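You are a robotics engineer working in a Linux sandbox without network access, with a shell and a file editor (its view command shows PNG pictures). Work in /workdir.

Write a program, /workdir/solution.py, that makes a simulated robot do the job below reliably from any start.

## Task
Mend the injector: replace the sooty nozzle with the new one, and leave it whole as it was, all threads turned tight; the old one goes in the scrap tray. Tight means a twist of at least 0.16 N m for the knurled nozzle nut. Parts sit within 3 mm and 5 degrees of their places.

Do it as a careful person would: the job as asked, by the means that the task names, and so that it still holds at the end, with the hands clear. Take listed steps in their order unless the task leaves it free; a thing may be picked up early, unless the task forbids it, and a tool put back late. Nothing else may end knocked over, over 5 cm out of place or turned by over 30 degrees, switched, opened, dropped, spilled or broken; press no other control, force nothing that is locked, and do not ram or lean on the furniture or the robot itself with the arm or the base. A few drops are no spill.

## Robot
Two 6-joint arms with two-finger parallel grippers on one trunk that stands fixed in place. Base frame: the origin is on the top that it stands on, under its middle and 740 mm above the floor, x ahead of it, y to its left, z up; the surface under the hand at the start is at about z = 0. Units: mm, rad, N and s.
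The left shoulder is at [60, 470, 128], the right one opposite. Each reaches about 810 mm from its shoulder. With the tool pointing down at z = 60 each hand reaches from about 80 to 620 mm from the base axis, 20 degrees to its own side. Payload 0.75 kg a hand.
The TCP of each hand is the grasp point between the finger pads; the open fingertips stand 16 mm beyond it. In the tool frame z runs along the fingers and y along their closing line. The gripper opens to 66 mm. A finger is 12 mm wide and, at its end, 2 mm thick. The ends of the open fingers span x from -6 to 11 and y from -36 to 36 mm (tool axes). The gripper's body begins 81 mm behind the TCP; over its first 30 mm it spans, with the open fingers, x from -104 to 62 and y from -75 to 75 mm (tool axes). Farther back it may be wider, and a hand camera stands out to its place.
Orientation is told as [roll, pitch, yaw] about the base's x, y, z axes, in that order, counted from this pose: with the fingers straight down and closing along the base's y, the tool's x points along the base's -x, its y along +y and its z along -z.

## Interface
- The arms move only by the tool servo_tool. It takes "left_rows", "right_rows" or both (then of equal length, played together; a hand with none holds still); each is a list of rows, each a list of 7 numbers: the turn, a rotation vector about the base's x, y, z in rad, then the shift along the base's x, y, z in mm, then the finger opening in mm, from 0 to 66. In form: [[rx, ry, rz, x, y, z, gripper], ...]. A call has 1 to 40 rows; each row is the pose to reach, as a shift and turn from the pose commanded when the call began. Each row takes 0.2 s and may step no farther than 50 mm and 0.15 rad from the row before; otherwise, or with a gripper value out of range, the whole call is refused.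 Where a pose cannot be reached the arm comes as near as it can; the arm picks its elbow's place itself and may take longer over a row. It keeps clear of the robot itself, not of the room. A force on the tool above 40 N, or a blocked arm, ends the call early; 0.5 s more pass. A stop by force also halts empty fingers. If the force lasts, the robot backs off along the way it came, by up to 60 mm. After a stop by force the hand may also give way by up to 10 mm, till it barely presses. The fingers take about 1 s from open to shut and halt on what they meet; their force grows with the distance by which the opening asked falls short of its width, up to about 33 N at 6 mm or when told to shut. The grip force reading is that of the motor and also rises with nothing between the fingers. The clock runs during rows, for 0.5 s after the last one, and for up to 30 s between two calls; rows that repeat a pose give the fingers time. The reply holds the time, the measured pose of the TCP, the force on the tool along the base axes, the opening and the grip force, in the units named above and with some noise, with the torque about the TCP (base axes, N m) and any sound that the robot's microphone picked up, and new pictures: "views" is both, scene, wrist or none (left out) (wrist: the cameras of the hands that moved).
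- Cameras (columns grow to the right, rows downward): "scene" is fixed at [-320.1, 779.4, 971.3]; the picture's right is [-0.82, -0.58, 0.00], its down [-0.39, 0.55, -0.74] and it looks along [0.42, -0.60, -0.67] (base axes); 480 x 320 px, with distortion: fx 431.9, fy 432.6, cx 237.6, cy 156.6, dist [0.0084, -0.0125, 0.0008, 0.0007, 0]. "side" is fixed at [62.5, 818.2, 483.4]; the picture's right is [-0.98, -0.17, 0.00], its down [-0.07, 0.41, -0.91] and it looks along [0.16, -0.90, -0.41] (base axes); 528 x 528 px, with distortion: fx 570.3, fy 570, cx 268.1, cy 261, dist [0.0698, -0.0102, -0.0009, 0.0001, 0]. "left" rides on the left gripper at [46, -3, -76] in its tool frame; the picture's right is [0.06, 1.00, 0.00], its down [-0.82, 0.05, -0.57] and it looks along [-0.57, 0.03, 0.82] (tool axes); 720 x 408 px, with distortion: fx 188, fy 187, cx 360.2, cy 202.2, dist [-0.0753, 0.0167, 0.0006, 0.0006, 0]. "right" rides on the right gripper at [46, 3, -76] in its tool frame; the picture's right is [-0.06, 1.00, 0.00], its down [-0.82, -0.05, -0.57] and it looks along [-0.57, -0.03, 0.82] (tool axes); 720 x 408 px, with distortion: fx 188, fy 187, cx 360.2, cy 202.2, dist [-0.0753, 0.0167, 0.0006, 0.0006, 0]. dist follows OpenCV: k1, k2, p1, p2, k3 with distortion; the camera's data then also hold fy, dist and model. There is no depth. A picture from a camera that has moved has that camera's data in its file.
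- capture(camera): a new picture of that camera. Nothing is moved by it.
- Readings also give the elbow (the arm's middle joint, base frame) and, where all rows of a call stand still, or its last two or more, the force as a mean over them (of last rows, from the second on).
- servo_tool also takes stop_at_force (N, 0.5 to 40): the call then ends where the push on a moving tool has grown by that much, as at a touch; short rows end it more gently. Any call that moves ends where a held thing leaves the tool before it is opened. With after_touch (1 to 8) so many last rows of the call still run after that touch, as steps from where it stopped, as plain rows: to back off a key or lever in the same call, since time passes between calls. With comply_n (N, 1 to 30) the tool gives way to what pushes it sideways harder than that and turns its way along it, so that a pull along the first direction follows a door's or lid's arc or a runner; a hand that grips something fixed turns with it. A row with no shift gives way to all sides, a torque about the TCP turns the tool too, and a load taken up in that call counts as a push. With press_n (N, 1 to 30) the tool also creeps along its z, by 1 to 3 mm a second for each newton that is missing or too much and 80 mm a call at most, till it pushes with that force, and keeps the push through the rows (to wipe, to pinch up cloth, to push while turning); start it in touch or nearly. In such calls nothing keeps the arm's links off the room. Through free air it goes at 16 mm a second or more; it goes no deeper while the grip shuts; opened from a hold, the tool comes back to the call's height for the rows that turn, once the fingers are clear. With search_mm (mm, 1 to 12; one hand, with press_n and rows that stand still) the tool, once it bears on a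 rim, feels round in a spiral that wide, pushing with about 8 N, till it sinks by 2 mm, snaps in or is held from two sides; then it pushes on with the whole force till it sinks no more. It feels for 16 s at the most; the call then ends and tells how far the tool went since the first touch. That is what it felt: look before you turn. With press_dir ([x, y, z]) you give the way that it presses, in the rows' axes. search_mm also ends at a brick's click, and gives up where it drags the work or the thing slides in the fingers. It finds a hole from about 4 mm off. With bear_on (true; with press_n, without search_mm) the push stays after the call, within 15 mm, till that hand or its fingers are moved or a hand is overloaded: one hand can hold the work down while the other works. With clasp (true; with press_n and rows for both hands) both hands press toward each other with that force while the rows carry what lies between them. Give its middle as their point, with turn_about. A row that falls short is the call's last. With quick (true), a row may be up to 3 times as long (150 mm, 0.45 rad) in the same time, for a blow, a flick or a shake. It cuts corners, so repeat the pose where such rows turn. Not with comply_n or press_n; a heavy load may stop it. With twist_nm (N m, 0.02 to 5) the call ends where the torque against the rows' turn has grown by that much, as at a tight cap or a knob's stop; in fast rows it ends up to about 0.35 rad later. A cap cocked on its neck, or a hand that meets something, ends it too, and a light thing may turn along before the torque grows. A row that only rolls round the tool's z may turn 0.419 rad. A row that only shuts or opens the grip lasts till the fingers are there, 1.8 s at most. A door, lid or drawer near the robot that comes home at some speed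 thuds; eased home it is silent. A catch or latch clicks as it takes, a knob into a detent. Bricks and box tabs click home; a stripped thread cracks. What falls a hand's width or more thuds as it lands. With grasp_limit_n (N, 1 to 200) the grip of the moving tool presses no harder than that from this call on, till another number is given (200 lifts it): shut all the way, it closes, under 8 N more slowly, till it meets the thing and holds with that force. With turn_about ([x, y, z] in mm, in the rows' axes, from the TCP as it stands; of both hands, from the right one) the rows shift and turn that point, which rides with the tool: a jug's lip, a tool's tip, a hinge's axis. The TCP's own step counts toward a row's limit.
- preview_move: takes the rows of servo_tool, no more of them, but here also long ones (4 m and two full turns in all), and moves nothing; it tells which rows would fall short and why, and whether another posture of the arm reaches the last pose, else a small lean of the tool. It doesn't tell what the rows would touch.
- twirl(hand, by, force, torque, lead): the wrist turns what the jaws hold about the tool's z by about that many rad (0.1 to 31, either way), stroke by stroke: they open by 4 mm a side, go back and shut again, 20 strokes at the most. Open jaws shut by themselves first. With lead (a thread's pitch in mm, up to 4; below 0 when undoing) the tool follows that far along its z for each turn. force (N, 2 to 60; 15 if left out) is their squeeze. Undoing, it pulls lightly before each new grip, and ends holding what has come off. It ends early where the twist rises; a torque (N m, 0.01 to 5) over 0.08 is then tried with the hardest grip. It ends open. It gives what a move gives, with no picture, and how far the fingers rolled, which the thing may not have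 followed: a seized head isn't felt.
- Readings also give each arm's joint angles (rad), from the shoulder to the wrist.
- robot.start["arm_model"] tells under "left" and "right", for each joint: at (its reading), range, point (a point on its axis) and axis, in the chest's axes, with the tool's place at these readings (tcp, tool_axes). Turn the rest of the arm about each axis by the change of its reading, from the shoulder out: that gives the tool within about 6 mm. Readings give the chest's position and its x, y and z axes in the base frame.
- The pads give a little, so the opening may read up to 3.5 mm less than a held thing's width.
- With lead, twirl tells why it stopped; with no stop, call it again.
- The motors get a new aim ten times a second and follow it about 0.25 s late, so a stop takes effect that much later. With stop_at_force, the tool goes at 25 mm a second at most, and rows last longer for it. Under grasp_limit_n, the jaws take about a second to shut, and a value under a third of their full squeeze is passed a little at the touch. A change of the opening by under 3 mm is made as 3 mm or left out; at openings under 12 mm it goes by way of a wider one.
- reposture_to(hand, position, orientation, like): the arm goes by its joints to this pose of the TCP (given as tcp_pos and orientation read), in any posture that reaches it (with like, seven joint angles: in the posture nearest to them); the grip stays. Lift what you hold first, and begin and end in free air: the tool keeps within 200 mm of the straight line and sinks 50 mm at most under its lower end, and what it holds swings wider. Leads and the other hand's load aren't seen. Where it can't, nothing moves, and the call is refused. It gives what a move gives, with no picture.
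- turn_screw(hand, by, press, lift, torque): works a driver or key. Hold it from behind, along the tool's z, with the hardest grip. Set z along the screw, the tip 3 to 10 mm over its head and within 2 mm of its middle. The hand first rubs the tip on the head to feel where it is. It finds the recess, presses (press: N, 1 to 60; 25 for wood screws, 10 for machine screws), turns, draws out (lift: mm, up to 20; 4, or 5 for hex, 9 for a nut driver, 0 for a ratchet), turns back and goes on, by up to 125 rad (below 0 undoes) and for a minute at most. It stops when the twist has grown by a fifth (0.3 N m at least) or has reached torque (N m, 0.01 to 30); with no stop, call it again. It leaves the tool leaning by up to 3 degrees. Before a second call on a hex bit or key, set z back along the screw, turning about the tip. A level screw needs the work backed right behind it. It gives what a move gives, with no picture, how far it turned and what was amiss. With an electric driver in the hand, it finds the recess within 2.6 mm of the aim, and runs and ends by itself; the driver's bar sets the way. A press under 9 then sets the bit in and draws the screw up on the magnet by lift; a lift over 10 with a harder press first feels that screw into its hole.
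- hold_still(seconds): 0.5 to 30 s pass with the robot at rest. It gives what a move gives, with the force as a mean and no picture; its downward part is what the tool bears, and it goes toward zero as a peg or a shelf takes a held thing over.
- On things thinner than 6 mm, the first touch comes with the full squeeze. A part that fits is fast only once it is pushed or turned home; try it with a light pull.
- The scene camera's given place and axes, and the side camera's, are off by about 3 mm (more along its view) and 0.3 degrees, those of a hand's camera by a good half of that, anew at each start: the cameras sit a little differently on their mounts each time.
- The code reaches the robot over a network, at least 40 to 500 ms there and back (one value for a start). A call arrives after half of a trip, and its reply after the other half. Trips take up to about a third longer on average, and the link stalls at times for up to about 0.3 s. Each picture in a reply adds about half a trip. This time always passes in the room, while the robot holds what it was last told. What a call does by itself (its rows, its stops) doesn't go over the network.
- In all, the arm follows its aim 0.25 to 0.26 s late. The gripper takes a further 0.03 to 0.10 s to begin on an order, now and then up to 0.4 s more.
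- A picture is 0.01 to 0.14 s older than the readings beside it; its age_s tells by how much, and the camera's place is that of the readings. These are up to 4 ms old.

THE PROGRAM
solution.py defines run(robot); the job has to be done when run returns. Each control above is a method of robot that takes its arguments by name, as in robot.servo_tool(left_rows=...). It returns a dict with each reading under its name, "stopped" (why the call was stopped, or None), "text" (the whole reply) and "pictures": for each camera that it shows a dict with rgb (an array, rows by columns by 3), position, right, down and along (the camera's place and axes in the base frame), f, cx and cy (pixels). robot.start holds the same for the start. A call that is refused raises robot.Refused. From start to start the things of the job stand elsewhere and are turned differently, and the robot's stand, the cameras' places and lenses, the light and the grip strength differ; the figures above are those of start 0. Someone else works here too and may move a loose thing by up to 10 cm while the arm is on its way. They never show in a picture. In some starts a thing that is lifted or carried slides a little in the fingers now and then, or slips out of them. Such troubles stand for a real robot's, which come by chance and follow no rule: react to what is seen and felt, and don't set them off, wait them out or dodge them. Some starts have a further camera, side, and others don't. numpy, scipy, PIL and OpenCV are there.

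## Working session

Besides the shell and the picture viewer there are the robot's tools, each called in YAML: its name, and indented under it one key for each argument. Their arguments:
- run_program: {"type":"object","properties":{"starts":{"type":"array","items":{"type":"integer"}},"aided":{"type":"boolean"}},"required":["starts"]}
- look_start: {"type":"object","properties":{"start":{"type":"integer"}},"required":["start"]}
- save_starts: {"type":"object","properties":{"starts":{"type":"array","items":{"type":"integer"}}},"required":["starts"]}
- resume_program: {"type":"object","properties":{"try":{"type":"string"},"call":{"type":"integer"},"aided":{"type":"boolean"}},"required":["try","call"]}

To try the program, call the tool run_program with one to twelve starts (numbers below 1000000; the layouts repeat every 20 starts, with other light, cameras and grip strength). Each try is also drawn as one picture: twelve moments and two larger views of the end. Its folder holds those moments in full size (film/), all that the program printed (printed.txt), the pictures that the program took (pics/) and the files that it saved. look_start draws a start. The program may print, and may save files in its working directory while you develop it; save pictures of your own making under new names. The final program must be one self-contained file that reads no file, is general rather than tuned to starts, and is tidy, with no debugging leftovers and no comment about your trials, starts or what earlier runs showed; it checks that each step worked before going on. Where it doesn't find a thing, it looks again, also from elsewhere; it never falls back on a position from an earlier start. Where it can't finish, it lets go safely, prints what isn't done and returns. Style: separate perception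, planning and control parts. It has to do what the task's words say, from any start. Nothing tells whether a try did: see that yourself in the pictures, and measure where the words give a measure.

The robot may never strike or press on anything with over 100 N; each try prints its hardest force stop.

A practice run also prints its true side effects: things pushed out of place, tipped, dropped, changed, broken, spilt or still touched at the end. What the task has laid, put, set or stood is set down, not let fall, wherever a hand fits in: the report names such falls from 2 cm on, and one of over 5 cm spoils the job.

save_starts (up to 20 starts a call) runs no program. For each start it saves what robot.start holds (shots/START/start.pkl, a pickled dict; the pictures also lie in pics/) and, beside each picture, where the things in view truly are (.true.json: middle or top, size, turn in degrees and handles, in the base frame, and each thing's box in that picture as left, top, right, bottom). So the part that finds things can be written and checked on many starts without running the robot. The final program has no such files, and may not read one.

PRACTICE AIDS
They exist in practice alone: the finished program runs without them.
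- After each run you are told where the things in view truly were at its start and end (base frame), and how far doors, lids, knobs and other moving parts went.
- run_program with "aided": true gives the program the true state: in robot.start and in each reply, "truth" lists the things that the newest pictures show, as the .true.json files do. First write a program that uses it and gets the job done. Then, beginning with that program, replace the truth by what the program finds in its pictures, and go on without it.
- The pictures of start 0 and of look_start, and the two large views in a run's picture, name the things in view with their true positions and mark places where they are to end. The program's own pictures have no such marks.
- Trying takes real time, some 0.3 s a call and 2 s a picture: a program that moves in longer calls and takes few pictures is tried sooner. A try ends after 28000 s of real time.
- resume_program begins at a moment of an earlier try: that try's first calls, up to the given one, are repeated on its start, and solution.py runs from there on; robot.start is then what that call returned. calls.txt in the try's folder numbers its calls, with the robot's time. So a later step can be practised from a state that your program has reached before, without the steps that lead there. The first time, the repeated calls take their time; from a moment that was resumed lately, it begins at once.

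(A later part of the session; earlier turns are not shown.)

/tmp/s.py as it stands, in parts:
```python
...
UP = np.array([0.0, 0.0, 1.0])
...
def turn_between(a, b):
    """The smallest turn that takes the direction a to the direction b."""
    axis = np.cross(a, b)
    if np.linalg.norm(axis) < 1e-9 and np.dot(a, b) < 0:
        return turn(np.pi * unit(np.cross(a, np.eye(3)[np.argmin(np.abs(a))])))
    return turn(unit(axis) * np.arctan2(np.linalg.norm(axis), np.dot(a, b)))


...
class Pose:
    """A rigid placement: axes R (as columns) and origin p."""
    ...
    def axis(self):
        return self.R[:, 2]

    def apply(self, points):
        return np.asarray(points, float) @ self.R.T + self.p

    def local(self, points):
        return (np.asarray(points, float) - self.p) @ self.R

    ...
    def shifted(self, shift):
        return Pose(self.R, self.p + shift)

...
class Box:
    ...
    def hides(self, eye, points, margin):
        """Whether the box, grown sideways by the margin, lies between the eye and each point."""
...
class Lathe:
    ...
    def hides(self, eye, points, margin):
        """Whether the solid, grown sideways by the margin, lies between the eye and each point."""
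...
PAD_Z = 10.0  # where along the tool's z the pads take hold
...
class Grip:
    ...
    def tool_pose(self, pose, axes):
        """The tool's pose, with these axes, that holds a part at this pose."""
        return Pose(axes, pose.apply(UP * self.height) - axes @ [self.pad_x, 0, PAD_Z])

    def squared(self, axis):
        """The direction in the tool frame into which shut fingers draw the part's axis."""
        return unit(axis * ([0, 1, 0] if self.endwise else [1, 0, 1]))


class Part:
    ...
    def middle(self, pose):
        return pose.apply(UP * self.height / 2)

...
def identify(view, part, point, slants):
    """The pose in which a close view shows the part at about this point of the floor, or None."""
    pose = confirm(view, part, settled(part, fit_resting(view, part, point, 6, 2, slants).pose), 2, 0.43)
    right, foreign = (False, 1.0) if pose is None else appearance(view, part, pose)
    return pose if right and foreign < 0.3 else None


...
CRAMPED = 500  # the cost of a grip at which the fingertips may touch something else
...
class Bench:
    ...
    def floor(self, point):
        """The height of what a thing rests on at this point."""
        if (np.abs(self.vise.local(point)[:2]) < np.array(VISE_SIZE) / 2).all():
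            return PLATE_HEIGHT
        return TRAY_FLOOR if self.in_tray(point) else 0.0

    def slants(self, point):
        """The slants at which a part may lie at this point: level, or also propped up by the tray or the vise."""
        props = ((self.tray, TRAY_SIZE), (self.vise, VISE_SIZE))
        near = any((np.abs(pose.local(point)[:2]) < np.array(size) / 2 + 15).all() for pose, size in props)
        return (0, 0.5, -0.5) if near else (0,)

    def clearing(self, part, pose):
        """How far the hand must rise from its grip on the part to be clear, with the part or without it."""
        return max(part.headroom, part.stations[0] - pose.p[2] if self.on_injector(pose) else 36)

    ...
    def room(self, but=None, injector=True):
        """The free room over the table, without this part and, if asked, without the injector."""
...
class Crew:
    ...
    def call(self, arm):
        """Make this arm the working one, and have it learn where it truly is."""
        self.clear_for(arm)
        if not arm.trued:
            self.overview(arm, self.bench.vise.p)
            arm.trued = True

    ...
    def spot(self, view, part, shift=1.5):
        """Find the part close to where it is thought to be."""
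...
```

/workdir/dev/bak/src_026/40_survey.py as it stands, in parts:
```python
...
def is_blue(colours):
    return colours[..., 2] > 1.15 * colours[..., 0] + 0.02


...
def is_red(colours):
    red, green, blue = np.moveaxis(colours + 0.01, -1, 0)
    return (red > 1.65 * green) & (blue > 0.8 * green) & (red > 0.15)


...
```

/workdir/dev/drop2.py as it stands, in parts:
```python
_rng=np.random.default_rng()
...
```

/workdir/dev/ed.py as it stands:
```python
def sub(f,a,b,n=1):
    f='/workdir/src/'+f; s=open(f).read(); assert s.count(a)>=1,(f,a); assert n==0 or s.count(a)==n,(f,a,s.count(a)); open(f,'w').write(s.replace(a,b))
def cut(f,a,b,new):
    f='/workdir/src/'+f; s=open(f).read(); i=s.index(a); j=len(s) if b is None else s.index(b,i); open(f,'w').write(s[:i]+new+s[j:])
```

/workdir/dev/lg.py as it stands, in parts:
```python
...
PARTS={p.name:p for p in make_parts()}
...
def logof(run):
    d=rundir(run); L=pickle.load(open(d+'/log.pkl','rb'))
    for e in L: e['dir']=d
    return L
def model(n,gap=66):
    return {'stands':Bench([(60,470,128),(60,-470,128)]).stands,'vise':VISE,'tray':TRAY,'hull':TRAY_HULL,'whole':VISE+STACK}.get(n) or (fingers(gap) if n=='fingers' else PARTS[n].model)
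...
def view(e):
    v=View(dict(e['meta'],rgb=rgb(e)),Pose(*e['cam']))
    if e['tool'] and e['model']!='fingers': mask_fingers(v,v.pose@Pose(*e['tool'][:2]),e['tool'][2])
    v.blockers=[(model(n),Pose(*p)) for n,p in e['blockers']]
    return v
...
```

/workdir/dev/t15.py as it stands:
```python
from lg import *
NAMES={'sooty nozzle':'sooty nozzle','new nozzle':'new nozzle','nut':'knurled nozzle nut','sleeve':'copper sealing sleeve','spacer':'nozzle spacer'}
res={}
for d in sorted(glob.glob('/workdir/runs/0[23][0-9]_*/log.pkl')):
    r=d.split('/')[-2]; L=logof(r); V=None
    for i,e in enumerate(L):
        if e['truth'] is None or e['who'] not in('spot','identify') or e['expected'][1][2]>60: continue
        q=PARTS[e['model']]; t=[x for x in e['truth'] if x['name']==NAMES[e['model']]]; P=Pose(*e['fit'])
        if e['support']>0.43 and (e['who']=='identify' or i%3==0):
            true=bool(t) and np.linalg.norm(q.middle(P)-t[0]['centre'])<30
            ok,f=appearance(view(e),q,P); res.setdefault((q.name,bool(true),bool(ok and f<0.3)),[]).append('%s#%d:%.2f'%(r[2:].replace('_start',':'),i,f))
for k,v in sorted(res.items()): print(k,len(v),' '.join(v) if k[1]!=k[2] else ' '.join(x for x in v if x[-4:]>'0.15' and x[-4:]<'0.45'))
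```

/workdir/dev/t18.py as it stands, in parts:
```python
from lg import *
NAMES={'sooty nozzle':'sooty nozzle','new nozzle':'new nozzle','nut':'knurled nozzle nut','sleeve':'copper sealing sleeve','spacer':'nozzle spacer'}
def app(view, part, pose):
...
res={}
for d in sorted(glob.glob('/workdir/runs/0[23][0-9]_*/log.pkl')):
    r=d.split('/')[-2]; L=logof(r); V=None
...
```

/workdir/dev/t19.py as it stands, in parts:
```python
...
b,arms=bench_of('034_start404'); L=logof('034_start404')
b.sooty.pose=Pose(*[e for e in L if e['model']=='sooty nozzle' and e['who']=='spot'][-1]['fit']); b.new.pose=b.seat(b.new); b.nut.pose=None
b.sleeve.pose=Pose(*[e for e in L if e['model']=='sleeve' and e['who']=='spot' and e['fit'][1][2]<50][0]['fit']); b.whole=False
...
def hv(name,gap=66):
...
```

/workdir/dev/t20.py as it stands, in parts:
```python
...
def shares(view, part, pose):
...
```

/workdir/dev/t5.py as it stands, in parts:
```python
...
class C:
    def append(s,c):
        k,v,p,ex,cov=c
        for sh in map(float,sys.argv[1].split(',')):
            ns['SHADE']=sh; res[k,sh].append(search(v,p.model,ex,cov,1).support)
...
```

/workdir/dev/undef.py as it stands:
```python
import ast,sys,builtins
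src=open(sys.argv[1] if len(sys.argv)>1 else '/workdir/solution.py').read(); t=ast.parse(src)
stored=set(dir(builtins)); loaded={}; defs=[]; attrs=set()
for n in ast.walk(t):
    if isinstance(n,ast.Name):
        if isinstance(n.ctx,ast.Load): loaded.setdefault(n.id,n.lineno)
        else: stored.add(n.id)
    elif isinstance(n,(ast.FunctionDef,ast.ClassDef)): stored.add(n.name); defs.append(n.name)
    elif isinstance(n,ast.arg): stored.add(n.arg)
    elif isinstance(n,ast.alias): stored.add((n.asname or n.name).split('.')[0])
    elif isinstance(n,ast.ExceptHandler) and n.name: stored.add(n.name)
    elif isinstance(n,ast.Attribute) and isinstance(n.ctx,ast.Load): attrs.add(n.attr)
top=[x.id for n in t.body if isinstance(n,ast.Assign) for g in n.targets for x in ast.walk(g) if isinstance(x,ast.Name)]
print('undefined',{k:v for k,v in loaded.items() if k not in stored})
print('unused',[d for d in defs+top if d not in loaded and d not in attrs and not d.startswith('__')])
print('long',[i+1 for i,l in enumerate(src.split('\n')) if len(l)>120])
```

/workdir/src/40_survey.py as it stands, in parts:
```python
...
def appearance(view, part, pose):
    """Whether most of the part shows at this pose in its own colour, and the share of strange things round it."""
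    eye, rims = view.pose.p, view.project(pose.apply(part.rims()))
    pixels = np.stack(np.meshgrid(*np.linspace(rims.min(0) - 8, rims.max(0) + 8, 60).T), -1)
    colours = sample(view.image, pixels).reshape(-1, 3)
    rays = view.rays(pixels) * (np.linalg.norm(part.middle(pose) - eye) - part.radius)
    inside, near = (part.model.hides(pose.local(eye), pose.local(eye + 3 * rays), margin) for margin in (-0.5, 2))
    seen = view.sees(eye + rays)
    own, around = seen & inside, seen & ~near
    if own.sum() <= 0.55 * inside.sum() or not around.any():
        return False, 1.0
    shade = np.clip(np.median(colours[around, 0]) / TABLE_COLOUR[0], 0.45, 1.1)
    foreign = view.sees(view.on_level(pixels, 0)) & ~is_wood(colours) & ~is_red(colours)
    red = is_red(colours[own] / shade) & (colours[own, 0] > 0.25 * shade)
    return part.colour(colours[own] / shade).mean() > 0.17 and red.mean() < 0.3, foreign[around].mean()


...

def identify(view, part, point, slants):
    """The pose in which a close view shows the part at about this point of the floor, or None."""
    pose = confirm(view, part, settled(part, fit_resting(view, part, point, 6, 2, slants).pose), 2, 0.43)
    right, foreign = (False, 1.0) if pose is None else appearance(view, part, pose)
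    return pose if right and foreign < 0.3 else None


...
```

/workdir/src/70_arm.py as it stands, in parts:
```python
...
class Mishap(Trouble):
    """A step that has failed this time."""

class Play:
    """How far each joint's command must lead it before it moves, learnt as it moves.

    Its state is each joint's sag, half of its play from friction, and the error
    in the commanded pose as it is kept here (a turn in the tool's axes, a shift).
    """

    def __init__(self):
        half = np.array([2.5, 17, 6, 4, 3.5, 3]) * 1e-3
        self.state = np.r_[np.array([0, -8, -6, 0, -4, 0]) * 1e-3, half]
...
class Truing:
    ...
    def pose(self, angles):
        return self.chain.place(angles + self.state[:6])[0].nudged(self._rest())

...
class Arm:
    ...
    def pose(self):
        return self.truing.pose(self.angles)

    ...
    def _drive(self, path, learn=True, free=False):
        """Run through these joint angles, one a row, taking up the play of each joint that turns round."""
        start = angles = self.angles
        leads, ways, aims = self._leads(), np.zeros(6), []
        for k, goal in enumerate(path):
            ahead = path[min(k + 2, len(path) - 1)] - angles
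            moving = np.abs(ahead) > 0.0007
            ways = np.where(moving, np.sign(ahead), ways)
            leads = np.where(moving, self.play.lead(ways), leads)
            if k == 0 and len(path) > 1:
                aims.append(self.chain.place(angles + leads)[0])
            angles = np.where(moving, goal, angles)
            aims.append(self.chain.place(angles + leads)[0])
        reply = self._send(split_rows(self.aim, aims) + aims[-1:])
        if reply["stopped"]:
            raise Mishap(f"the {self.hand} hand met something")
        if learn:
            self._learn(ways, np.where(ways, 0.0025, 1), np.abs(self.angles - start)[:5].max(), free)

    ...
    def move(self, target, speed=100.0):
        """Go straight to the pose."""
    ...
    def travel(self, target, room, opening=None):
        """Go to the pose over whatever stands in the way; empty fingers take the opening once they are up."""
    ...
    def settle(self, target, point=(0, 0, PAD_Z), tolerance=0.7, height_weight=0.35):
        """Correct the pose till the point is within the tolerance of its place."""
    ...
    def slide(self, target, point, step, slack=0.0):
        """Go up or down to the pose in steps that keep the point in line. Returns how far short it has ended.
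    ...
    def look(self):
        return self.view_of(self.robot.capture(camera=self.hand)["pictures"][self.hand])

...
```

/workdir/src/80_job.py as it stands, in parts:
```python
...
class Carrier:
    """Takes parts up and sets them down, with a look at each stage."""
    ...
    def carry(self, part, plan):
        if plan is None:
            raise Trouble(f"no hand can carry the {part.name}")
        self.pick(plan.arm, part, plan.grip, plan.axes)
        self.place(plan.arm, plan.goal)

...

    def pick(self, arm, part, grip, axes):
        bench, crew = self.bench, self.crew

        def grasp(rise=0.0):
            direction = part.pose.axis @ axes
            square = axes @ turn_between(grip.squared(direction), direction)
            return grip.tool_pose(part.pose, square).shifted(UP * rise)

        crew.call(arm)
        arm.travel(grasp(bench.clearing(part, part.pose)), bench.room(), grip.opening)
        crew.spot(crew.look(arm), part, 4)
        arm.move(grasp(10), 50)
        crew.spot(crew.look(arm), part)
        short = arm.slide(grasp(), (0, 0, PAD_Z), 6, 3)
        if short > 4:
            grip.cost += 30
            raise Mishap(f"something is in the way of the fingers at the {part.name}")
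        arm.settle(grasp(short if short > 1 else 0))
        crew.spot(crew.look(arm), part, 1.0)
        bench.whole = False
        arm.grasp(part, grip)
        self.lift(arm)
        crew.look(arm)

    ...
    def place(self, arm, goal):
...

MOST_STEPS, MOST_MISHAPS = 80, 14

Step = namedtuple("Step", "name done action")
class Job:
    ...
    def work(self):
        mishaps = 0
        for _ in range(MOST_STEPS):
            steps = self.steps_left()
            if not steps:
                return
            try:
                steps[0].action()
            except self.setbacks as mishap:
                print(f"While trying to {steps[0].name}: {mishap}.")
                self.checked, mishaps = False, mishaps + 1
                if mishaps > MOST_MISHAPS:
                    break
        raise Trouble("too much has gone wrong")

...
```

```bash
cd /workdir; cat src/10_shapes.py src/20_view.py
```

```text
# --------------------------------------------------------------------------
# Perception: shapes and their outlines
# --------------------------------------------------------------------------

# A cue mixes red, green and blue so that a shape is higher than what is behind it.
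ANY = (0.0, 0.0, 0.0)
BLUE = (-1.0, 0.0, 1.0)
DARK = (-0.3, -0.5, -0.7)
BRIGHT = (0.9, 0.2, 0.0)
COPPER = (1.1, -1.2, -0.3)
RED = (0.5, -1.2, 0.0)
GLINT = (0.0, 0.3, 0.9)


class Outline:
    """Points on a contour, with tangent, outward normal, cue, weight and an outward offset in pixels."""

    FIELDS = ("points", "tangents", "normals", "offsets", "cues", "weights")

    def __init__(self, points, tangents, normals, offsets=0.0, cues=ANY, weights=1.0):
        count = len(points)
        self.points = np.reshape(points, (count, 3))
        self.tangents = np.broadcast_to(tangents, (count, 3))
        self.normals = np.broadcast_to(normals, (count, 3))
        self.offsets = np.broadcast_to(offsets, count)
        self.cues = np.broadcast_to(cues, (count, 3))
        self.weights = np.broadcast_to(weights, count)

    def __len__(self):
        return len(self.points)

    def __getitem__(self, keep):
        return Outline(*(getattr(self, name)[keep] for name in self.FIELDS))

    @classmethod
    def join(cls, pieces):
        pieces = [cls(np.zeros((0, 3)), UP, UP)] + list(pieces)
        return cls(*(np.concatenate([getattr(piece, name) for piece in pieces]) for name in cls.FIELDS))

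    def styled(self, cues, weights):
        return Outline(self.points, self.tangents, self.normals, self.offsets, cues, weights)

    def placed(self, pose):
        return Outline(pose.apply(self.points), self.tangents @ pose.R.T, self.normals @ pose.R.T,
                       self.offsets, self.cues, self.weights)


def midpoints(count):
    return (np.arange(count) + 0.5) / count


class Box:
    """An upright box with rounded edges."""

    def __init__(self, low, high, cue=ANY, weight=1.0, spacing=5.0, rounding=1.0):
        self.low, self.high = np.array(low, float), np.array(high, float)
        self.cue, self.weight, self.spacing, self.rounding = cue, weight, spacing, rounding

    def outline(self, eye):
        low, high = self.low + self.rounding, self.high - self.rounding
        pieces = []
        for a, b, c in ((0, 1, 2), (1, 2, 0), (2, 0, 1)):
            along = low[a] + (high[a] - low[a]) * (0.03 + 0.94 * midpoints(int((high[a] - low[a]) / self.spacing) + 1))
            for sign_b, sign_c in ((-1, -1), (-1, 1), (1, -1), (1, 1)):
                corner = np.where([sign_b > 0, sign_c > 0], high[[b, c]], low[[b, c]])
                sight = corner - eye[[b, c]]
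                normal = unit(np.array([-sight[1], sight[0]]))
                if normal[0] * sign_b * normal[1] * sign_c > 0:
                    normal *= np.sign(normal[0] * sign_b)
                    points, normals = np.zeros((len(along), 3)), np.zeros(3)
                    points[:, a], points[:, [b, c]] = along, corner + self.rounding * normal
                    normals[[b, c]] = normal
                    pieces.append(Outline(points, np.eye(3)[a], normals))
        return Outline.join(pieces)

    def hides(self, eye, points, margin):
        """Whether the box, grown sideways by the margin, lies between the eye and each point."""
        grow = np.array([margin, margin, min(margin, 0)])
        rays = points - eye + 1e-9
        ends = np.stack([(self.low - grow - eye) / rays, (self.high + grow - eye) / rays])
        enter, leave = ends.min(0).max(1), ends.max(0).min(1)
        return (enter < leave) & (enter < 1) & (leave > 0)


class Lathe:
    """A solid of revolution round z; its profile of (height, radius) runs from foot to top.

    Creases are the indices of profile corners whose rims show inside the silhouette.
    """

    def __init__(self, profile, cue=ANY, weight=1.0, spacing=2.5, creases=(), centre=(0, 0)):
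        self.profile = np.array(profile, float)
        self.cue, self.weight, self.spacing, self.creases = cue, weight, spacing, creases
        self.centre = np.r_[centre, 0.0]
        steps = np.diff(self.profile, axis=0)
        self.slopes = np.r_[-np.pi / 2, np.arctan2(-steps[:, 1], steps[:, 0]), np.pi / 2]

    def outline(self, eye):
        eye = eye - self.centre
        reach, bearing = max(np.hypot(*eye[:2]), 1e-6), np.arctan2(eye[1], eye[0])
        pieces = []
        for i, (height, radius) in enumerate(self.profile):
            pieces.append(self._rim(i, height, radius, reach, bearing, eye[2]))
            if i + 1 < len(self.profile):
                pieces += self._flanks(i, reach, bearing, eye[2])
        outline = Outline.join(pieces)
        outline.points += self.centre
        return outline

    def _rim(self, i, height, radius, reach, bearing, eye_height):
        offsets = (midpoints(max(8, int(2 * np.pi * radius / self.spacing))) - 0.5) * 2 * np.pi
        below, above = (np.cos(slope) * (reach * np.cos(offsets) - radius) + np.sin(slope) * (eye_height - height) > 0
                       for slope in self.slopes[i:i + 2])
        shown = (below != above) & (self.slopes[i] < self.slopes[i + 1])
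        if i in self.creases:
            shown |= below & above
        angles = bearing + offsets[shown]
        radial = np.c_[np.cos(angles), np.sin(angles), 0 * angles]
        slope = self.slopes[i:i + 2].mean()
        return Outline(radial * radius + UP * height, np.cross(UP, radial), radial * np.cos(slope) + UP * np.sin(slope))

    def _flanks(self, i, reach, bearing, eye_height):
        (z0, r0), (z1, r1), slope = self.profile[i], self.profile[i + 1], self.slopes[i + 1]
        cosine = (r0 + np.tan(slope) * (z0 - eye_height)) / reach
        if z1 - z0 < 1.5 or abs(cosine) > 0.98:
            return []
        pieces = []
        for angle in bearing + np.arccos(cosine) * np.array([-1, 1]):
            radial = np.array([np.cos(angle), np.sin(angle), 0])
            foot, top = radial * r0 + UP * z0, radial * r1 + UP * z1
            seen = np.linalg.norm(np.cross(top - foot, unit(
                np.array([reach * np.cos(bearing), reach * np.sin(bearing), eye_height]) - foot)))
            along = midpoints(int(seen / self.spacing) + 1)[:, None]
            pieces.append(Outline(foot + along * (top - foot), unit(top - foot),
                                  radial * np.cos(slope) + UP * np.sin(slope)))
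        return pieces

    def hides(self, eye, points, margin):
        """Whether the solid, grown sideways by the margin, lies between the eye and each point."""
        heights, radii = self.profile.T
        start, rays = eye - self.centre, points - eye + 1e-9
        flat = (rays[:, :2] ** 2).sum(1)
        nearest = -(rays[:, :2] @ start[:2]) / flat
        half = np.sqrt(np.maximum(nearest ** 2 - (start[:2] @ start[:2] - (radii.max() + margin) ** 2) / flat, 0))
        caps = (heights[[0, -1], None] + np.array([[0.2], [-0.2]]) - start[2]) / rays[:, 2]
        enter = np.maximum(np.maximum(nearest - half, caps.min(0)), 0)
        leave = np.minimum(np.minimum(nearest + half, caps.max(0)), 1)
        hidden = enter < leave
        along = enter[hidden, None] + (leave - enter)[hidden, None] * midpoints(24)
        probes = start + along[..., None] * rays[hidden, None]
        inside = np.hypot(probes[..., 0], probes[..., 1]) < np.interp(probes[..., 2], heights, radii) + margin
        hidden[hidden] = inside.any(1)
        return hidden


class Ring:
    """A thin bright line round z, where a chamfer or a groove catches the light when seen from above."""

    def __init__(self, height, radius, weight=1.0, spacing=1.5):
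        self.height, self.radius = height, radius
        self.cue, self.weight, self.spacing = GLINT, weight, spacing

    def outline(self, eye):
        if angle_between(eye - UP * self.height, UP) > 1.0:
            return Outline.join([])
        angles = np.arctan2(eye[1], eye[0]) + (midpoints(int(2.6 * self.radius / self.spacing)) - 0.5) * 2.6
        radial = np.c_[np.cos(angles), np.sin(angles), 0 * angles]
        points = radial * self.radius + UP * self.height
        return Outline.join(Outline(points, np.cross(UP, radial), side * (radial - UP), 1.1) for side in (-1, 1))

    def hides(self, eye, points, margin):
        return np.zeros(len(points), bool)


class Wire:
    """A chain of straight edges, each with a direction that points out of the body."""

    def __init__(self, corners, normals, cue=ANY, weight=1.0, spacing=2.0):
        self.corners, self.normals = np.array(corners, float), np.array(normals, float)
        self.cue, self.weight, self.spacing = cue, weight, spacing

    def outline(self, eye):
        pieces = []
        for start, end, normal in zip(self.corners, self.corners[1:], self.normals):
            along = 0.1 + 0.8 * midpoints(int(np.linalg.norm(end - start) / self.spacing) + 3)[:, None]
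            pieces.append(Outline(start + along * (end - start), unit(end - start), normal))
        return Outline.join(pieces)

    def hides(self, eye, points, margin):
        return np.zeros(len(points), bool)


class Model:
    """Shapes that move as one. Shapes without weight only hide the others."""

    def __init__(self, *shapes):
        self.shapes = shapes

    def __add__(self, other):
        return Model(*self.shapes, *other.shapes)

    def outline(self, eye):
        outline = Outline.join(shape.outline(eye).styled(shape.cue, shape.weight)
                               for shape in self.shapes if shape.weight > 0)
        short = outline.points + unit(eye - outline.points) * 0.8
        hidden = np.zeros(len(outline), bool)
        for shape in self.shapes:
            margin = -0.3 if shape.weight > 0 else 0.5
            hidden |= shape.hides(eye, short, margin)
        return outline[~hidden]

    def hides(self, eye, points, margin):
        return np.any([shape.hides(eye, points, margin) for shape in self.shapes], axis=0)


# --------------------------------------------------------------------------
# Perception: pictures and the fitting of models
# --------------------------------------------------------------------------

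TABLE_COLOUR = np.array([0.75, 0.56, 0.42], np.float32)
WORK_AREA = np.array([[x, y, 0.0] for x in range(40, 441, 10) for y in range(-340, 341, 10)])
EDGE_CONTRAST = 0.04


def sample(image, pixels, mode=cv2.INTER_LINEAR):
    """The image's values at an array of pixels of shape (rows, columns, 2)."""
    return cv2.remap(image, np.ascontiguousarray(pixels, np.float32), None, mode, borderMode=cv2.BORDER_REPLICATE)


class View:
    """A picture with its camera's pose, its colours balanced on the table."""

    def __init__(self, picture, pose=None):
        self.rgb = np.asarray(picture["rgb"])
        self.focal = np.array([picture["f"], picture.get("fy", picture["f"])], float)
        self.centre = np.array([picture["cx"], picture["cy"]], float)
        self.dist = np.array(picture.get("dist", np.zeros(5)), float)
        self.pose = pose or self.given_pose(picture)
        self.free = np.ones(self.rgb.shape[:2], np.uint8)
        self.blockers = []
        self.image = self.rgb.astype(np.float32) * (TABLE_COLOUR / self._table_colour())
        self._slopes = {}

    @staticmethod
    def given_pose(picture):
        axes = np.array([picture["right"], picture["down"], picture["along"]], float).T
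        return Pose(Rotation.from_matrix(axes).as_matrix(), picture["position"])

    def _table_colour(self):
        pixels = self.project(WORK_AREA[self.sees(WORK_AREA)]).round().astype(int)
        colours = self.rgb[pixels[:, 1], pixels[:, 0]].astype(np.float32) + 1
        red, green, blue = colours.T
        lit = red > 0.5 * np.percentile(np.r_[red, 0], 75)
        wooden = lit & (red > 1.12 * blue) & (red < 1.75 * green) & (green > blue)
        if wooden.sum() < 20:
            return TABLE_COLOUR * max(float(np.percentile(self.rgb, 75)), 20.0) * 1.5
        return np.median(colours[wooden], axis=0)

    def project(self, points):
        local = self.pose.local(points)
        flat = np.clip(local[..., :2] / np.maximum(local[..., 2:], 1e-3), -4, 4)
        x, y = flat[..., 0], flat[..., 1]
        k1, k2, p1, p2, k3 = self.dist
        r2 = x * x + y * y
        gain = 1 + r2 * (k1 + r2 * (k2 + r2 * k3))
        bent = np.stack([x * gain + 2 * p1 * x * y + p2 * (r2 + 2 * x * x),
                         y * gain + p1 * (r2 + 2 * y * y) + 2 * p2 * x * y], -1)
        return bent * self.focal + self.centre

    def rays(self, pixels):
        matrix = np.array([[self.focal[0], 0, self.centre[0]], [0, self.focal[1], self.centre[1]], [0, 0, 1]])
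        flat = cv2.undistortPoints(np.reshape(pixels, (-1, 1, 2)).astype(float), matrix, self.dist)[:, 0]
        return unit(np.c_[flat, np.ones(len(flat))] @ self.pose.R.T)

    def on_level(self, pixels, height):
        """Where the rays of these pixels meet the level plane at this height."""
        rays = self.rays(pixels)
        return self.pose.p + rays * ((height - self.pose.p[2]) / np.minimum(rays[:, 2], -1e-3))[:, None]

    def sees(self, points):
        """Whether each point lies in the picture and is hidden by nothing known."""
        local, pixels = self.pose.local(points), self.project(points).round().astype(int)
        seen = np.hypot(local[:, 0], local[:, 1]) < 1.2 * local[:, 2] * np.hypot(*(self.centre / self.focal))
        seen &= (pixels >= 3).all(1) & (pixels < np.array(self.free.shape[::-1]) - 3).all(1)
        seen[seen] = self.free[pixels[seen, 1], pixels[seen, 0]] > 0
        for model, pose in self.blockers:
            seen &= ~model.hides(pose.local(self.pose.p), pose.local(points), 1.0)
        return seen

    def slopes(self, blur):
        """The blurred image's slopes along the columns and the rows."""
        if blur not in self._slopes:
            smooth = cv2.GaussianBlur(self.image, (0, 0), blur)
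            gain = np.hypot(blur, 1) / 2
            self._slopes[blur] = [cv2.Sobel(smooth, -1, dx, 1 - dx, ksize=1, scale=gain) for dx in (1, 0)]
        return self._slopes[blur]


def respond(slopes, cues):
    """The edge strength of colour slopes (..., points, 3) for each point's cue."""
    return np.where(cues.any(-1), (slopes * cues).sum(-1), 0.7 * np.linalg.norm(slopes, axis=-1))


class Trace:
    """A model's visible outline in a view, and how it moves there with the model."""

    def __init__(self, view, model, pose):
        outline = model.outline(pose.local(view.pose.p)).placed(pose)
        self.view, self.outline = view, outline[view.sees(outline.points)]
        points = self.outline.points
        self.pixels = view.project(points)
        by_shift = np.stack([view.project(points + 0.05 * e) - self.pixels for e in np.eye(3)], -1) / 0.05
        self.motion = np.concatenate([np.cross((points - pose.p)[:, None], by_shift), by_shift], -1)
        tangents = unit(np.einsum("nij,nj->ni", by_shift, self.outline.tangents))
        normals = np.c_[tangents[:, 1], -tangents[:, 0]]
        outward = np.einsum("ni,nij,nj->n", normals, by_shift, self.outline.normals)
        self.normals = normals * np.where(outward < 0, -1, 1)[:, None]
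        self.pixels += self.normals * self.outline.offsets[:, None]
        self.across = np.einsum("ni,nij->nj", self.normals, self.motion)

    def scores(self, motions, blur):
        """How well the outline lies on edges after each of these small motions."""
        pixels = self.pixels + (motions @ self.motion.reshape(-1, 6).T).reshape(len(motions), -1, 2)
        normals = self.normals.astype(np.float32)
        slopes = sum(sample(slope, pixels) * -normals[:, [i]] for i, slope in enumerate(self.view.slopes(blur)))
        strength = np.maximum(respond(slopes, self.outline.cues.astype(np.float32)), 0)
        return (strength / (strength + EDGE_CONTRAST)) @ self.outline.weights

    def edges(self, reach):
        """For each point, how far out the best edge within reach lies, and its strength."""
        steps = np.arange(-reach - 1, reach + 1.01, 0.5)
        line = self.pixels + steps[:, None, None] * self.normals
        sideways = self.normals[:, ::-1] * [1, -1]
        profile = sum(sample(self.view.image, line + k * sideways, cv2.INTER_CUBIC) for k in (-1, 0, 1)) / 3
        shade = np.clip(profile.mean((0, 2)) / TABLE_COLOUR.mean(), 0.25, 1)
        strength = respond(profile[:-2] - profile[2:], self.outline.cues) / np.sqrt(shade)
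        before, here, after = strength[:-2], strength[1:-1], strength[2:]
        peaks = np.where((here >= before) & (here >= after), np.maximum(here, 0), 0)
        best = (peaks * np.exp(-0.5 * (steps[2:-2, None] / reach) ** 2)).argmax(0), np.arange(len(self.pixels))
        bend = np.minimum(before[best] - 2 * here[best] + after[best], -1e-9)
        return steps[2:-2][best[0]] + 0.25 * np.clip((before[best] - after[best]) / bend, -2, 2), peaks[best]


class Fit:
    """A model's fitted pose with its covariance, and the share of its outline that was found."""

    def __init__(self, pose, covariance, support=0.0, count=0, merit=-np.inf):
        self.pose, self.covariance = pose, covariance
        self.support, self.count, self.merit = support, count, merit


def refine(view, model, expected, covariance, pose=None, reaches=(3, 2, 2)):
    """Draw the model's outline onto the nearest edges, held to the expected pose by the covariance."""
    pose, stiffness = pose or expected, np.zeros((7, 7))
    stiffness[:6, :6], stiffness[6, 6] = np.linalg.inv(covariance), 1 / 0.15 ** 2
    for reach in reaches:
        trace = Trace(view, model, pose)
        if len(trace.pixels) < 6:
            return Fit(expected, covariance)
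        offsets, strength = trace.edges(reach)
        clear = np.clip(strength / EDGE_CONTRAST - 0.25, 0, 1)
        # The last unknown is a swelling of the whole outline, as blur and glare make it.
        effect = np.c_[trace.across, np.ones(len(offsets))]
        so_far, step = np.r_[expected.motion_to(pose), 0], np.zeros(7)
        for tolerance in np.geomspace(reach / 2, 0.5, 5):
            misses = offsets - effect @ step
            weights = trace.outline.weights * clear / (1 + (misses / tolerance) ** 2) ** 2 / 0.6 ** 2
            information = effect.T @ (effect * weights[:, None]) + stiffness
            step = np.linalg.solve(information, effect.T @ (weights * offsets) - stiffness @ so_far)
        pose = pose.nudged(step[:6])
    found = trace.outline.weights @ (clear * np.exp(-0.5 * ((offsets - effect @ step) / 0.6) ** 2))
    strain = (so_far + step) @ stiffness @ (so_far + step)
    return Fit(pose, symmetric(np.linalg.inv(information)[:6, :6]), found / trace.outline.weights.sum(),
               len(offsets), found - 0.5 * strain)


def search(view, model, expected, covariance, tries=3):
    """Find the model anywhere within the covariance: anneal random guesses, then refine the best."""
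    random = np.random.default_rng(0)
    trace = Trace(view, model, expected)
    if len(trace.pixels) < 6:
        return Fit(expected, covariance)
    root = np.linalg.cholesky(covariance)
    # Guesses are drawn along the directions in which the outline moves most and least.
    _, pixels_per_sigma, modes = np.linalg.svd(trace.motion.reshape(-1, 6) @ root, full_matrices=False)
    pixels_per_sigma /= np.sqrt(len(trace.pixels))
    to_motion = modes @ root.T
    fits = [refine(view, model, expected, covariance)]
    for _ in range(tries):
        guesses = random.normal(size=(1200 if pixels_per_sigma[0] > 3 else 300, 6)) * 1.2
        for blur, jitter in ((2.0, 2.0), (2.0, 1.4), (1.2, 1.0), (1.2, 0.7), (0.7, 0.5), (0.7, 0.0)):
            merits = trace.scores(guesses @ to_motion, blur) - 0.3 * (guesses ** 2).sum(1)
            best = guesses[np.argsort(-merits)[:30]]
            guesses = np.repeat(best, 10, axis=0)
            guesses += random.normal(size=guesses.shape) * np.minimum(jitter / (pixels_per_sigma + 1e-9), 0.5)
        fits.append(refine(view, model, expected, covariance, expected.nudged(best[0] @ to_motion)))
    return max(fits, key=lambda fit: fit.merit)
```

```bash
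cd /workdir; grep -l "met something" runs/0[23]*/printed.txt | xargs grep -c "met something"; grep -l "in the way of" runs/0[23]*/printed.txt | xargs grep -c "in the way of"; cd dev; cat > t21.py <<'E'
from t20 import *
NAMES={'sooty nozzle':'sooty nozzle','new nozzle':'new nozzle','nut':'knurled nozzle nut','sleeve':'copper sealing sleeve','spacer':'nozzle spacer'}
def cuts(view,part,pose):
    foot, top = pose.apply(np.outer([0.25, 0.75], UP) * part.height)
    return any(model.hides(place.local(foot), place.local(top[None]), part.radius/4)[0] for model, place in view.blockers)
res={}
for d in sorted(glob.glob('/workdir/runs/0[23][0-9]_*/log.pkl')):
    r=d.split('/')[-2]; L=logof(r); V=None
    for i,e in enumerate(L):
        if e['truth'] is None or e['who'] not in('spot','identify') or e['expected'][1][2]>60: continue
        q=PARTS[e['model']]; t=[x for x in e['truth'] if x['name']==NAMES[e['model']]]; P=Pose(*e['fit'])
        if e['support']>0.43 and (e['who']=='identify' or i%3==0):
            true=bool(t) and np.linalg.norm(q.middle(P)-t[0]['centre'])<30
            v=view(e); s=shares(v,q,P)
            if s is None: continue
            c=cuts(v,q,P)
            res.setdefault((q.name,bool(true)),[]).append((s[2],s[3],c,'%s#%d'%(r,i),q.middle(P)[2]))
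for k,v in sorted(res.items()):
    a=np.array([x[:2] for x in v]); print(k,len(v),'blue pct',np.percentile(a[:,0],[50,90,99,100]),'strong',np.percentile(a[:,1],[50,90,99,100]),'cuts',[x[3] for x in v if x[2]])
    print('   ',[(x[3],float(x[0]),float(x[1]),round(float(x[4]))) for x in sorted(v,key=lambda x:-x[0])[:4]])
E
time python3 t21.py
```

```text
runs/023_start60/printed.txt:6
runs/027_start125/printed.txt:1
runs/029_start208/printed.txt:1
runs/033_start404/printed.txt:10
runs/028_start64/printed.txt:4
runs/032_start308/printed.txt:1
runs/033_start404/printed.txt:2
[228.65 -47.41   0.  ] [139.97 130.37  -0.  ] [141.69 128.47   3.63] [ 229.3  -171.83   -0.91]
('new nozzle', False) 48 blue pct [0.   0.02 0.51 0.6 ] strong [0.   0.   0.19 0.27] cuts ['023_start63#1099', '028_start64#1899', '028_start64#1902', '028_start67#1141', '028_start67#1146', '028_start67#2029', '028_start67#2316', '028_start67#3812', '028_start67#4122', '028_start67#4970', '029_start200#288', '029_start208#300', '032_start307#1034', '032_start307#1058', '032_start307#1409', '032_start307#1766', '032_start307#2123']
    [('029_start208#594', 0.6, 0.09, 10), ('029_start208#582', 0.41, 0.27, 9), ('032_start307#1778', 0.2, 0.0, 10), ('028_start67#2891', 0.08, 0.01, 9)]
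('new nozzle', True) 170 blue pct [0. 0. 0. 0.] strong [0. 0. 0. 0.] cuts []
    [('020_start0#246', 0.0, 0.0, 27), ('020_start0#309', 0.0, 0.0, 27), ('020_start2#270', 0.0, 0.0, 27), ('020_start2#342', 0.0, 0.0, 27)]
('nut', False) 8 blue pct [0. 0. 0. 0.] strong [0. 0. 0. 0.] cuts []
    [('028_start64#1608', 0.0, 0.0, 27), ('032_start303#1021', 0.0, 0.0, 14), ('032_start303#1022', 0.0, 0.0, 13), ('032_start303#1068', 0.0, 0.0, 14)]
('nut', True) 163 blue pct [0.   0.   0.   0.01] strong [0.   0.   0.   0.01] cuts []
    [('028_start66#1497', 0.01, 0.01, 14), ('020_start0#327', 0.0, 0.0, 23), ('020_start2#360', 0.0, 0.0, 24), ('021_start44#288', 0.0, 0.0, 24)]
('sleeve', False) 5 blue pct [0. 0. 0. 0.] strong [0. 0. 0. 0.] cuts []
    [('027_start125#460', 0.0, 0.0, 11), ('027_start125#651', 0.0, 0.0, 11), ('028_start66#515', 0.0, 0.0, 11), ('032_start303#643', 0.0, 0.0, 9)]
('sleeve', True) 102 blue pct [0. 0. 0. 0.] strong [0. 0. 0. 0.] cuts []
    [('020_start0#354', 0.0, 0.0, 6), ('020_start2#387', 0.0, 0.0, 6), ('021_start44#600', 0.0, 0.0, 6), ('021_start45#264', 0.0, 0.0, 6)]
('sooty nozzle', False) 6 blue pct [0. 0. 0. 0.] strong [0. 0. 0. 0.] cuts ['028_start65#813', '028_start65#1395', '028_start65#1681']
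    [('028_start65#785', 0.0, 0.0, 10), ('028_start65#813', 0.0, 0.0, 21), ('028_start65#1102', 0.0, 0.0, 22), ('028_start65#1395', 0.0, 0.0, 13)]
('sooty nozzle', True) 57 blue pct [0. 0. 0. 0.] strong [0. 0. 0. 0.] cuts ['023_start61#722', '023_start61#729', '023_start63#837']
    [('021_start48#315', 0.0, 0.0, 31), ('023_start60#1025', 0.0, 0.0, 9), ('023_start60#1032', 0.0, 0.0, 10), ('023_start60#1047', 0.0, 0.0, 13)]
real	0m15.423s
user	0m14.893s
sys	0m0.361s
```

```bash
cd /workdir/dev; cat > t22.py <<'E'
from lg import *
for r,i in (('023_start61',722),('023_start61',729),('023_start63',837)):
    e=logof(r)[i]; q=PARTS[e['model']]; P=Pose(*e['fit']); v=view(e)
    foot, top = P.apply(np.outer([0.25, 0.75], UP) * q.height)
    print(r,i,e['who'],round(e['support'],2),q.middle(P),P.axis,[x for x in e['truth'] if x['name']=='sooty nozzle'][0]['centre'])
    for (n,_),(m,place) in zip(e['blockers'],v.blockers):
        if m.hides(place.local(foot), place.local(top[None]), q.radius/4)[0]: print('   ',n,place.local(foot),place.local(top))
E
python3 t22.py; cd ..; for r in 023_start60 027_start125 029_start208 032_start308; do echo $r; cat runs/$r/printed.txt | cut -c1-140 | head -12; done
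```

```text
023_start61 722 identify 0.82 [301.25 118.72   9.14] [-0.15 -0.99  0.  ] [298.0, 118.0, 13.0]
    vise [26.08 80.74  9.14] [20.48 54.32  9.14]
023_start61 729 spot 0.61 [300.75 118.22   9.6 ] [-0.16 -0.99  0.  ] [298.0, 118.0, 13.0]
    vise [25.58 80.26  9.58] [19.91 53.86  9.62]
023_start63 837 identify 0.46 [123.79  86.61  12.91] [-0.97  0.22  0.  ] [115.0, 94.0, 26.0]
    tray [-34.5   29.86  12.9 ] [-36.67  56.78  12.92]
023_start60
DROP sleeve [343.   46.7 170.2]
While trying to take the sleeve off: the sleeve is not in the fingers.
DROP nut [343.5  93.1 175.1]
While trying to take the nut off: the nut is not in the fingers.
DROP sooty nozzle [250.5 108.2 115.3]
While trying to put the sooty nozzle in the scrap tray: the sooty nozzle is not in the fingers.
While trying to put the new nozzle on: the new nozzle is not in its place.
DROP new nozzle [275.2  41.2 124.9]
While trying to put the new nozzle on: the new nozzle is not in the fingers.
While trying to put the new nozzle on: the new nozzle is not in its place.
While trying to put the nut on: the left hand met something.
While trying to empty the hands: the left hand met something.
027_start125
While trying to put the sleeve on: the sleeve is not in its place.
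While trying to look the injector over: the sleeve is not in its place.
While trying to look the injector over: the sleeve is not in its place.
While trying to look the injector over: the sleeve is not in its place.
While trying to find the sleeve: the right hand met something.
The injector is mended, and the sooty nozzle is in the scrap tray.
time 789 calls 530 pics 116 cpu 81
029_start208
While trying to find the injector and the scrap tray: the left hand met something.
The injector is mended, and the sooty nozzle is in the scrap tray.
time 609 calls 425 pics 86 cpu 57
032_start308
DROP sooty nozzle [206.9 202.5 190.4]
While trying to put the sooty nozzle in the scrap tray: the sooty nozzle is not in the fingers.
While trying to put the new nozzle on: something is in the way of the fingers at the new nozzle.
The injector is mended, and the sooty nozzle is in the scrap tray.
time 669 calls 497 pics 89 cpu 70
```

```bash
cd /workdir; cat dev/ed.py; python3 - <<'E'
import sys; sys.path.insert(0,'/workdir/dev')
from ed import *
sub('40_survey.py','''    red = is_red(colours[own] / shade) & (colours[own, 0] > 0.25 * shade)
    return part.colour(colours[own] / shade).mean() > 0.17 and red.mean() < 0.3, foreign[around].mean()
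''','''    body = colours[own] / shade
    painted = is_red(body) & (body[:, 0] > 0.25) | is_blue(body) & (body[:, 2] > 0.25)
    return part.colour(body).mean() > 0.17 and painted.mean() < 0.3, foreign[around].mean()


def pierces(things, part, pose):
    """Whether the part at this pose would run through one of these things."""
    foot, top = pose.apply(np.outer([0.25, 0.75], UP) * part.height) + UP * 3
    return any(model.hides(place.local(foot), place.local(top[None]), part.radius / 4)[0] for model, place in things)
''')
sub('40_survey.py','''    right, foreign = (False, 1.0) if pose is None else appearance(view, part, pose)
    return pose if right and foreign < 0.3 else None
''','''    if pose is None or pierces(view.blockers, part, pose):
        return None
    right, foreign = appearance(view, part, pose)
    return pose if right and foreign < 0.3 else None
''')
sub('70_arm.py','''class Play:
''','''class Knock(Mishap):
    """A move that has run into something."""


class Play:
''')
sub('70_arm.py','raise Mishap(f"the {self.hand} hand met something")','raise Knock(f"the {self.hand} hand met something")')
sub('80_job.py','''        self.pick(plan.arm, part, plan.grip, plan.axes)
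''','''        self.pick(part, plan)
''')
cut('80_job.py','    def pick(self, arm, part, grip, axes):','        arm.settle(grasp(short if short > 1 else 0))','''    def pick(self, part, plan):
        bench, crew, arm, grip = self.bench, self.crew, plan.arm, plan.grip

        def grasp(rise=0.0):
            direction = part.pose.axis @ plan.axes
            square = plan.axes @ turn_between(grip.squared(direction), direction)
            return grip.tool_pose(part.pose, square).shifted(UP * rise)

        def feel_down(rise):
            short = arm.slide(grasp(rise), (0, 0, PAD_Z), 6, 3)
            if short > 4:
                grip.cost += 30
                raise Mishap(f"something is in the way of the fingers at the {part.name}")
            return short

        crew.call(arm)
        arm.travel(grasp(bench.clearing(part, part.pose)), bench.room(), grip.opening)
        crew.spot(crew.look(arm), part, 4)
        if plan.cost < CRAMPED:
            arm.move(grasp(10), 50)
        else:
            feel_down(10)
        crew.spot(crew.look(arm), part)
        short = feel_down(0)
''')
E
sed -n '/def pick/,/def lift/p' src/80_job.py
```

```text
def sub(f,a,b,n=1):
    f='/workdir/src/'+f; s=open(f).read(); assert s.count(a)>=1,(f,a); assert n==0 or s.count(a)==n,(f,a,s.count(a)); open(f,'w').write(s.replace(a,b))
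def cut(f,a,b,new):
    f='/workdir/src/'+f; s=open(f).read(); i=s.index(a); j=len(s) if b is None else s.index(b,i); open(f,'w').write(s[:i]+new+s[j:])
    def pick(self, part, plan):
        bench, crew, arm, grip = self.bench, self.crew, plan.arm, plan.grip

        def grasp(rise=0.0):
            direction = part.pose.axis @ plan.axes
            square = plan.axes @ turn_between(grip.squared(direction), direction)
            return grip.tool_pose(part.pose, square).shifted(UP * rise)

        def feel_down(rise):
            short = arm.slide(grasp(rise), (0, 0, PAD_Z), 6, 3)
            if short > 4:
                grip.cost += 30
                raise Mishap(f"something is in the way of the fingers at the {part.name}")
            return short

        crew.call(arm)
        arm.travel(grasp(bench.clearing(part, part.pose)), bench.room(), grip.opening)
        crew.spot(crew.look(arm), part, 4)
        if plan.cost < CRAMPED:
            arm.move(grasp(10), 50)
        else:
            feel_down(10)
        crew.spot(crew.look(arm), part)
        short = feel_down(0)
        arm.settle(grasp(short if short > 1 else 0))
        crew.spot(crew.look(arm), part, 1.0)
        bench.whole = False
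        arm.grasp(part, grip)
        self.lift(arm)
        crew.look(arm)

    def lift(self, arm):
```

```bash
cd /workdir; python3 - <<'E'
import sys; sys.path.insert(0,'/workdir/dev')
from ed import *
sub('80_job.py','''MOST_STEPS, MOST_MISHAPS = 80, 14
''','''MOST_STEPS, MOST_MISHAPS, MOST_KNOCKS = 80, 14, 3
''')
sub('80_job.py','''        mishaps = 0
''','''        mishaps = []
''')
sub('80_job.py','''                self.checked, mishaps = False, mishaps + 1
                if mishaps > MOST_MISHAPS:
''','''                mishaps.append(type(mishap))
                self.checked = False
                if len(mishaps) > MOST_MISHAPS or mishaps.count(Knock) > MOST_KNOCKS:
''')
E
cat src/*.py > /tmp/s.py; python3 dev/undef.py /tmp/s.py; cat dev/drop2.py; cat mk.sh; cd dev; cat > t23.py <<'E'
from t20 import *
res={}
for d in sorted(glob.glob('/workdir/runs/03[0-9]_*/log.pkl')):
    r=d.split('/')[-2]; L=logof(r); V=None
    for i,e in enumerate(L):
        if e['model'] not in ('nut','new nozzle','spacer') or e['support']<0.6 or e['fit'][1][2]<60 or i%3: continue
        q=PARTS[e['model']]; P=Pose(*e['fit'])
        v=view(e); s=shares(v,q,P)
        if s is None or s[0]<0.5: continue
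        res.setdefault(q.name,[]).append((s[2],s[3],'%s#%d'%(r,i),q.middle(P)[2]))
for k,v in sorted(res.items()):
    a=np.array([x[:2] for x in v]); print(k,len(v),'blue pct',np.percentile(a[:,0],[50,90,99,100]),'strong',np.percentile(a[:,1],[50,90,99,100]))
    print('   ',[(x[2],float(x[0]),float(x[1]),round(float(x[3]))) for x in sorted(v,key=lambda x:-x[0])[:6]])
E
python3 t23.py
```

```text
undefined {}
unused ['run']
long []

_rng=np.random.default_rng()
_D=dict(n=0,plan=None,rows=None)
def _bring(s,arm,goal,rise,_f=Carrier.bring):
    if _D['plan'] is None: _D['plan']=set(_rng.choice(np.arange(1,7),2,replace=False,p=[.12,.2,.17,.2,.19,.12]))
    _D['n']+=1
    if _D['n'] in _D['plan']:
        send=arm._send; part=arm.load; left=[int(_rng.integers(2,20))]
        def cut(aims,**k):
            if left[0]>=len(aims)-2:
                left[0]=max(2,left[0]-len(aims)); return send(aims,**k)
            del arm._send
            i=left[0]; aims=aims[:min(i+3,38)]
            rows=[[*map(float,arm.aim.motion_to(a)),0. if j<i else min(66.,arm.grip.width+14.)] for j,a in enumerate(aims)]
            arm._take(arm.robot.servo_tool(**{arm.hand+'_rows':rows+rows[-1:]})); arm.aim=aims[-1]
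            _p('DROP',part.name,arm.load_pose.p); print('DROP',part.name,arm.load_pose.p)
            return arm._send([arm.aim]*4)
        arm._send=cut
    try: return _f(s,arm,goal,rise)
    finally: arm.__dict__.pop('_send',None)
Carrier.bring=_bring
#!/bin/bash
# usage: mk.sh [dev] [dev/extra.py]
if [ -n "$1" ]; then cat src/*.py dev/rec.py $2 > solution.py; else cat src/*.py > solution.py; fi
python3 -m py_compile solution.py && wc -l solution.py
[228.65 -47.41   0.  ] [139.97 130.37  -0.  ] [141.69 128.47   3.63] [ 229.3  -171.83   -0.91]
new nozzle 48 blue pct [0.06 0.1  0.12 0.12] strong [0.02 0.05 0.08 0.09]
    [('030_start215#381', 0.12, 0.05, 130), ('030_start217#420', 0.12, 0.07, 120), ('031_start240#393', 0.11, 0.06, 120), ('032_start308#753', 0.11, 0.09, 130), ('030_start228#426', 0.1, 0.07, 140), ('031_start242#402', 0.1, 0.05, 119)]
nut 99 blue pct [0.02 0.06 0.09 0.09] strong [0.   0.03 0.05 0.05]
    [('030_start219#399', 0.09, 0.04, 103), ('030_start228#381', 0.09, 0.05, 103), ('030_start217#369', 0.08, 0.04, 103), ('031_start240#414', 0.08, 0.05, 103), ('031_start242#423', 0.08, 0.03, 103), ('032_start306#1476', 0.08, 0.05, 103)]
spacer 15 blue pct [0. 0. 0. 0.] strong [0. 0. 0. 0.]
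    [('030_start210#657', 0.0, 0.0, 92), ('030_start210#717', 0.0, 0.0, 92), ('030_start219#360', 0.0, 0.0, 93), ('030_start223#309', 0.0, 0.0, 92), ('030_start228#414', 0.0, 0.0, 93), ('031_start235#393', 0.0, 0.0, 93)]
```

```bash
cd /workdir; python3 - <<'E'
import sys; sys.path.insert(0,'/workdir/dev')
from ed import *
sub('40_survey.py','''    painted = is_red(body) & (body[:, 0] > 0.25) | is_blue(body) & (body[:, 2] > 0.25)
    return part.colour(body).mean() > 0.17 and painted.mean() < 0.3, foreign[around].mean()
''','''    painted = np.mean(is_red(body) & (body[:, 0] > 0.25)) > 0.3 or is_blue(body).mean() > 0.6
    return part.colour(body).mean() > 0.17 and not painted, foreign[around].mean()
''')
E
cat src/*.py > /tmp/s.py; python3 dev/undef.py /tmp/s.py; cd dev; cat > t24.py <<'E'
from t19 import *
for n,gap in (('342_right',66),('351_left',53),('399_left',53)):
    v=hv(n,gap); hits=[]
    for x in range(170,300,20):
        for y in range(-110,30,20):
            p=np.array([x,y,0.]); p[2]=b.floor(p)
            P=identify(v,b.nut,p,b.slants(p))
            if P is not None: hits.append((b.vise.local(b.nut.middle(P)).round(),P.axis.round(2),appearance(v,b.nut,P)))
    print(len(hits)); [print('  ',*h) for h in hits]
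E
time python3 t24.py; python3 t15.py
```

```text
undefined {}
unused ['run']
long []
[228.65 -47.41   0.  ] [139.97 130.37  -0.  ] [141.69 128.47   3.63] [ 229.3  -171.83   -0.91]
342_right vise 0.8 119
1
   [ 51. -18.  35.] [-0.8  -0.13 -0.58] (True, np.float64(0.2781136638452237))
351_left vise 0.87 102
1
   [14. 41. 14.] [-1.   -0.01  0.  ] (True, np.float64(0.0))
399_left vise 0.88 100
4
   [-1. 38. 34.] [-0.88 -0.05  0.48] (True, np.float64(0.0))
   [-1. 38. 33.] [-0.88 -0.04  0.47] (True, np.float64(0.0))
   [15. 40. 23.] [-1.    0.05  0.  ] (True, np.float64(0.0))
   [23. 40. 24.] [-1.    0.05  0.  ] (True, np.float64(0.0))
('new nozzle', False, False) 41 8:67#1702:0.19 8:67#2001:0.16 8:67#2288:0.20 8:67#2575:0.21
('new nozzle', False, True) 7 3:60#1499:0.02 3:60#1506:0.02 8:67#4404:0.00 8:67#4686:0.03 8:67#4970:0.02 8:67#5252:0.03 8:67#5259:0.16
('new nozzle', True, True) 170 8:64#3032:0.16
('nut', False, False) 1 
('nut', False, True) 7 2:303#1021:0.00 2:303#1022:0.00 2:303#1068:0.00 2:303#1071:0.02 2:303#1074:0.00 2:309#646:0.00 2:309#647:0.00
('nut', True, True) 163 3:60#778:0.17 3:60#1830:0.22
('sleeve', False, False) 3 8:66#515:0.41
('sleeve', False, True) 2 2:303#643:0.00 2:303#1119:0.00
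('sleeve', True, True) 102 7:125#279:0.19 9:205#396:0.23 9:207#378:0.17
('sooty nozzle', False, False) 6 8:65#785:0.42
('sooty nozzle', True, True) 57 
real	3m2.295s
user	5m43.207s
sys	0m0.116s
```

```bash
cd /workdir; cat dev/drop2.py > dev/drop3.py; cat >> dev/drop3.py <<'E'
def _pick(s,part,plan,_f=Carrier.pick):
    return _f(s,part,plan._replace(cost=999) if _rng.random()<0.5 else plan)
Carrier.pick=_pick
E
grep -n "pick" dev/rec.py; ./mk.sh dev dev/drop3.py
```

```text
3:import pickle as _pickle, time as _time, traceback as _tb
94:for n in ('pick','place','carry','release','take_nut_off','undo','tighten','run_down','withdraw','check_injector','lift','set_down','bring'):
115:        b=_S['job'].bench; np.savez_compressed('chart.npz',bare=b.bare,covered=b.covered); _pickle.dump(LOG,open('log.pkl','wb')); print('time %.0f calls %d pics %d cpu %.0f'%(_S['t'],_S['calls'],_S['pics'],_time.process_time()-t0))
2373 solution.py
```

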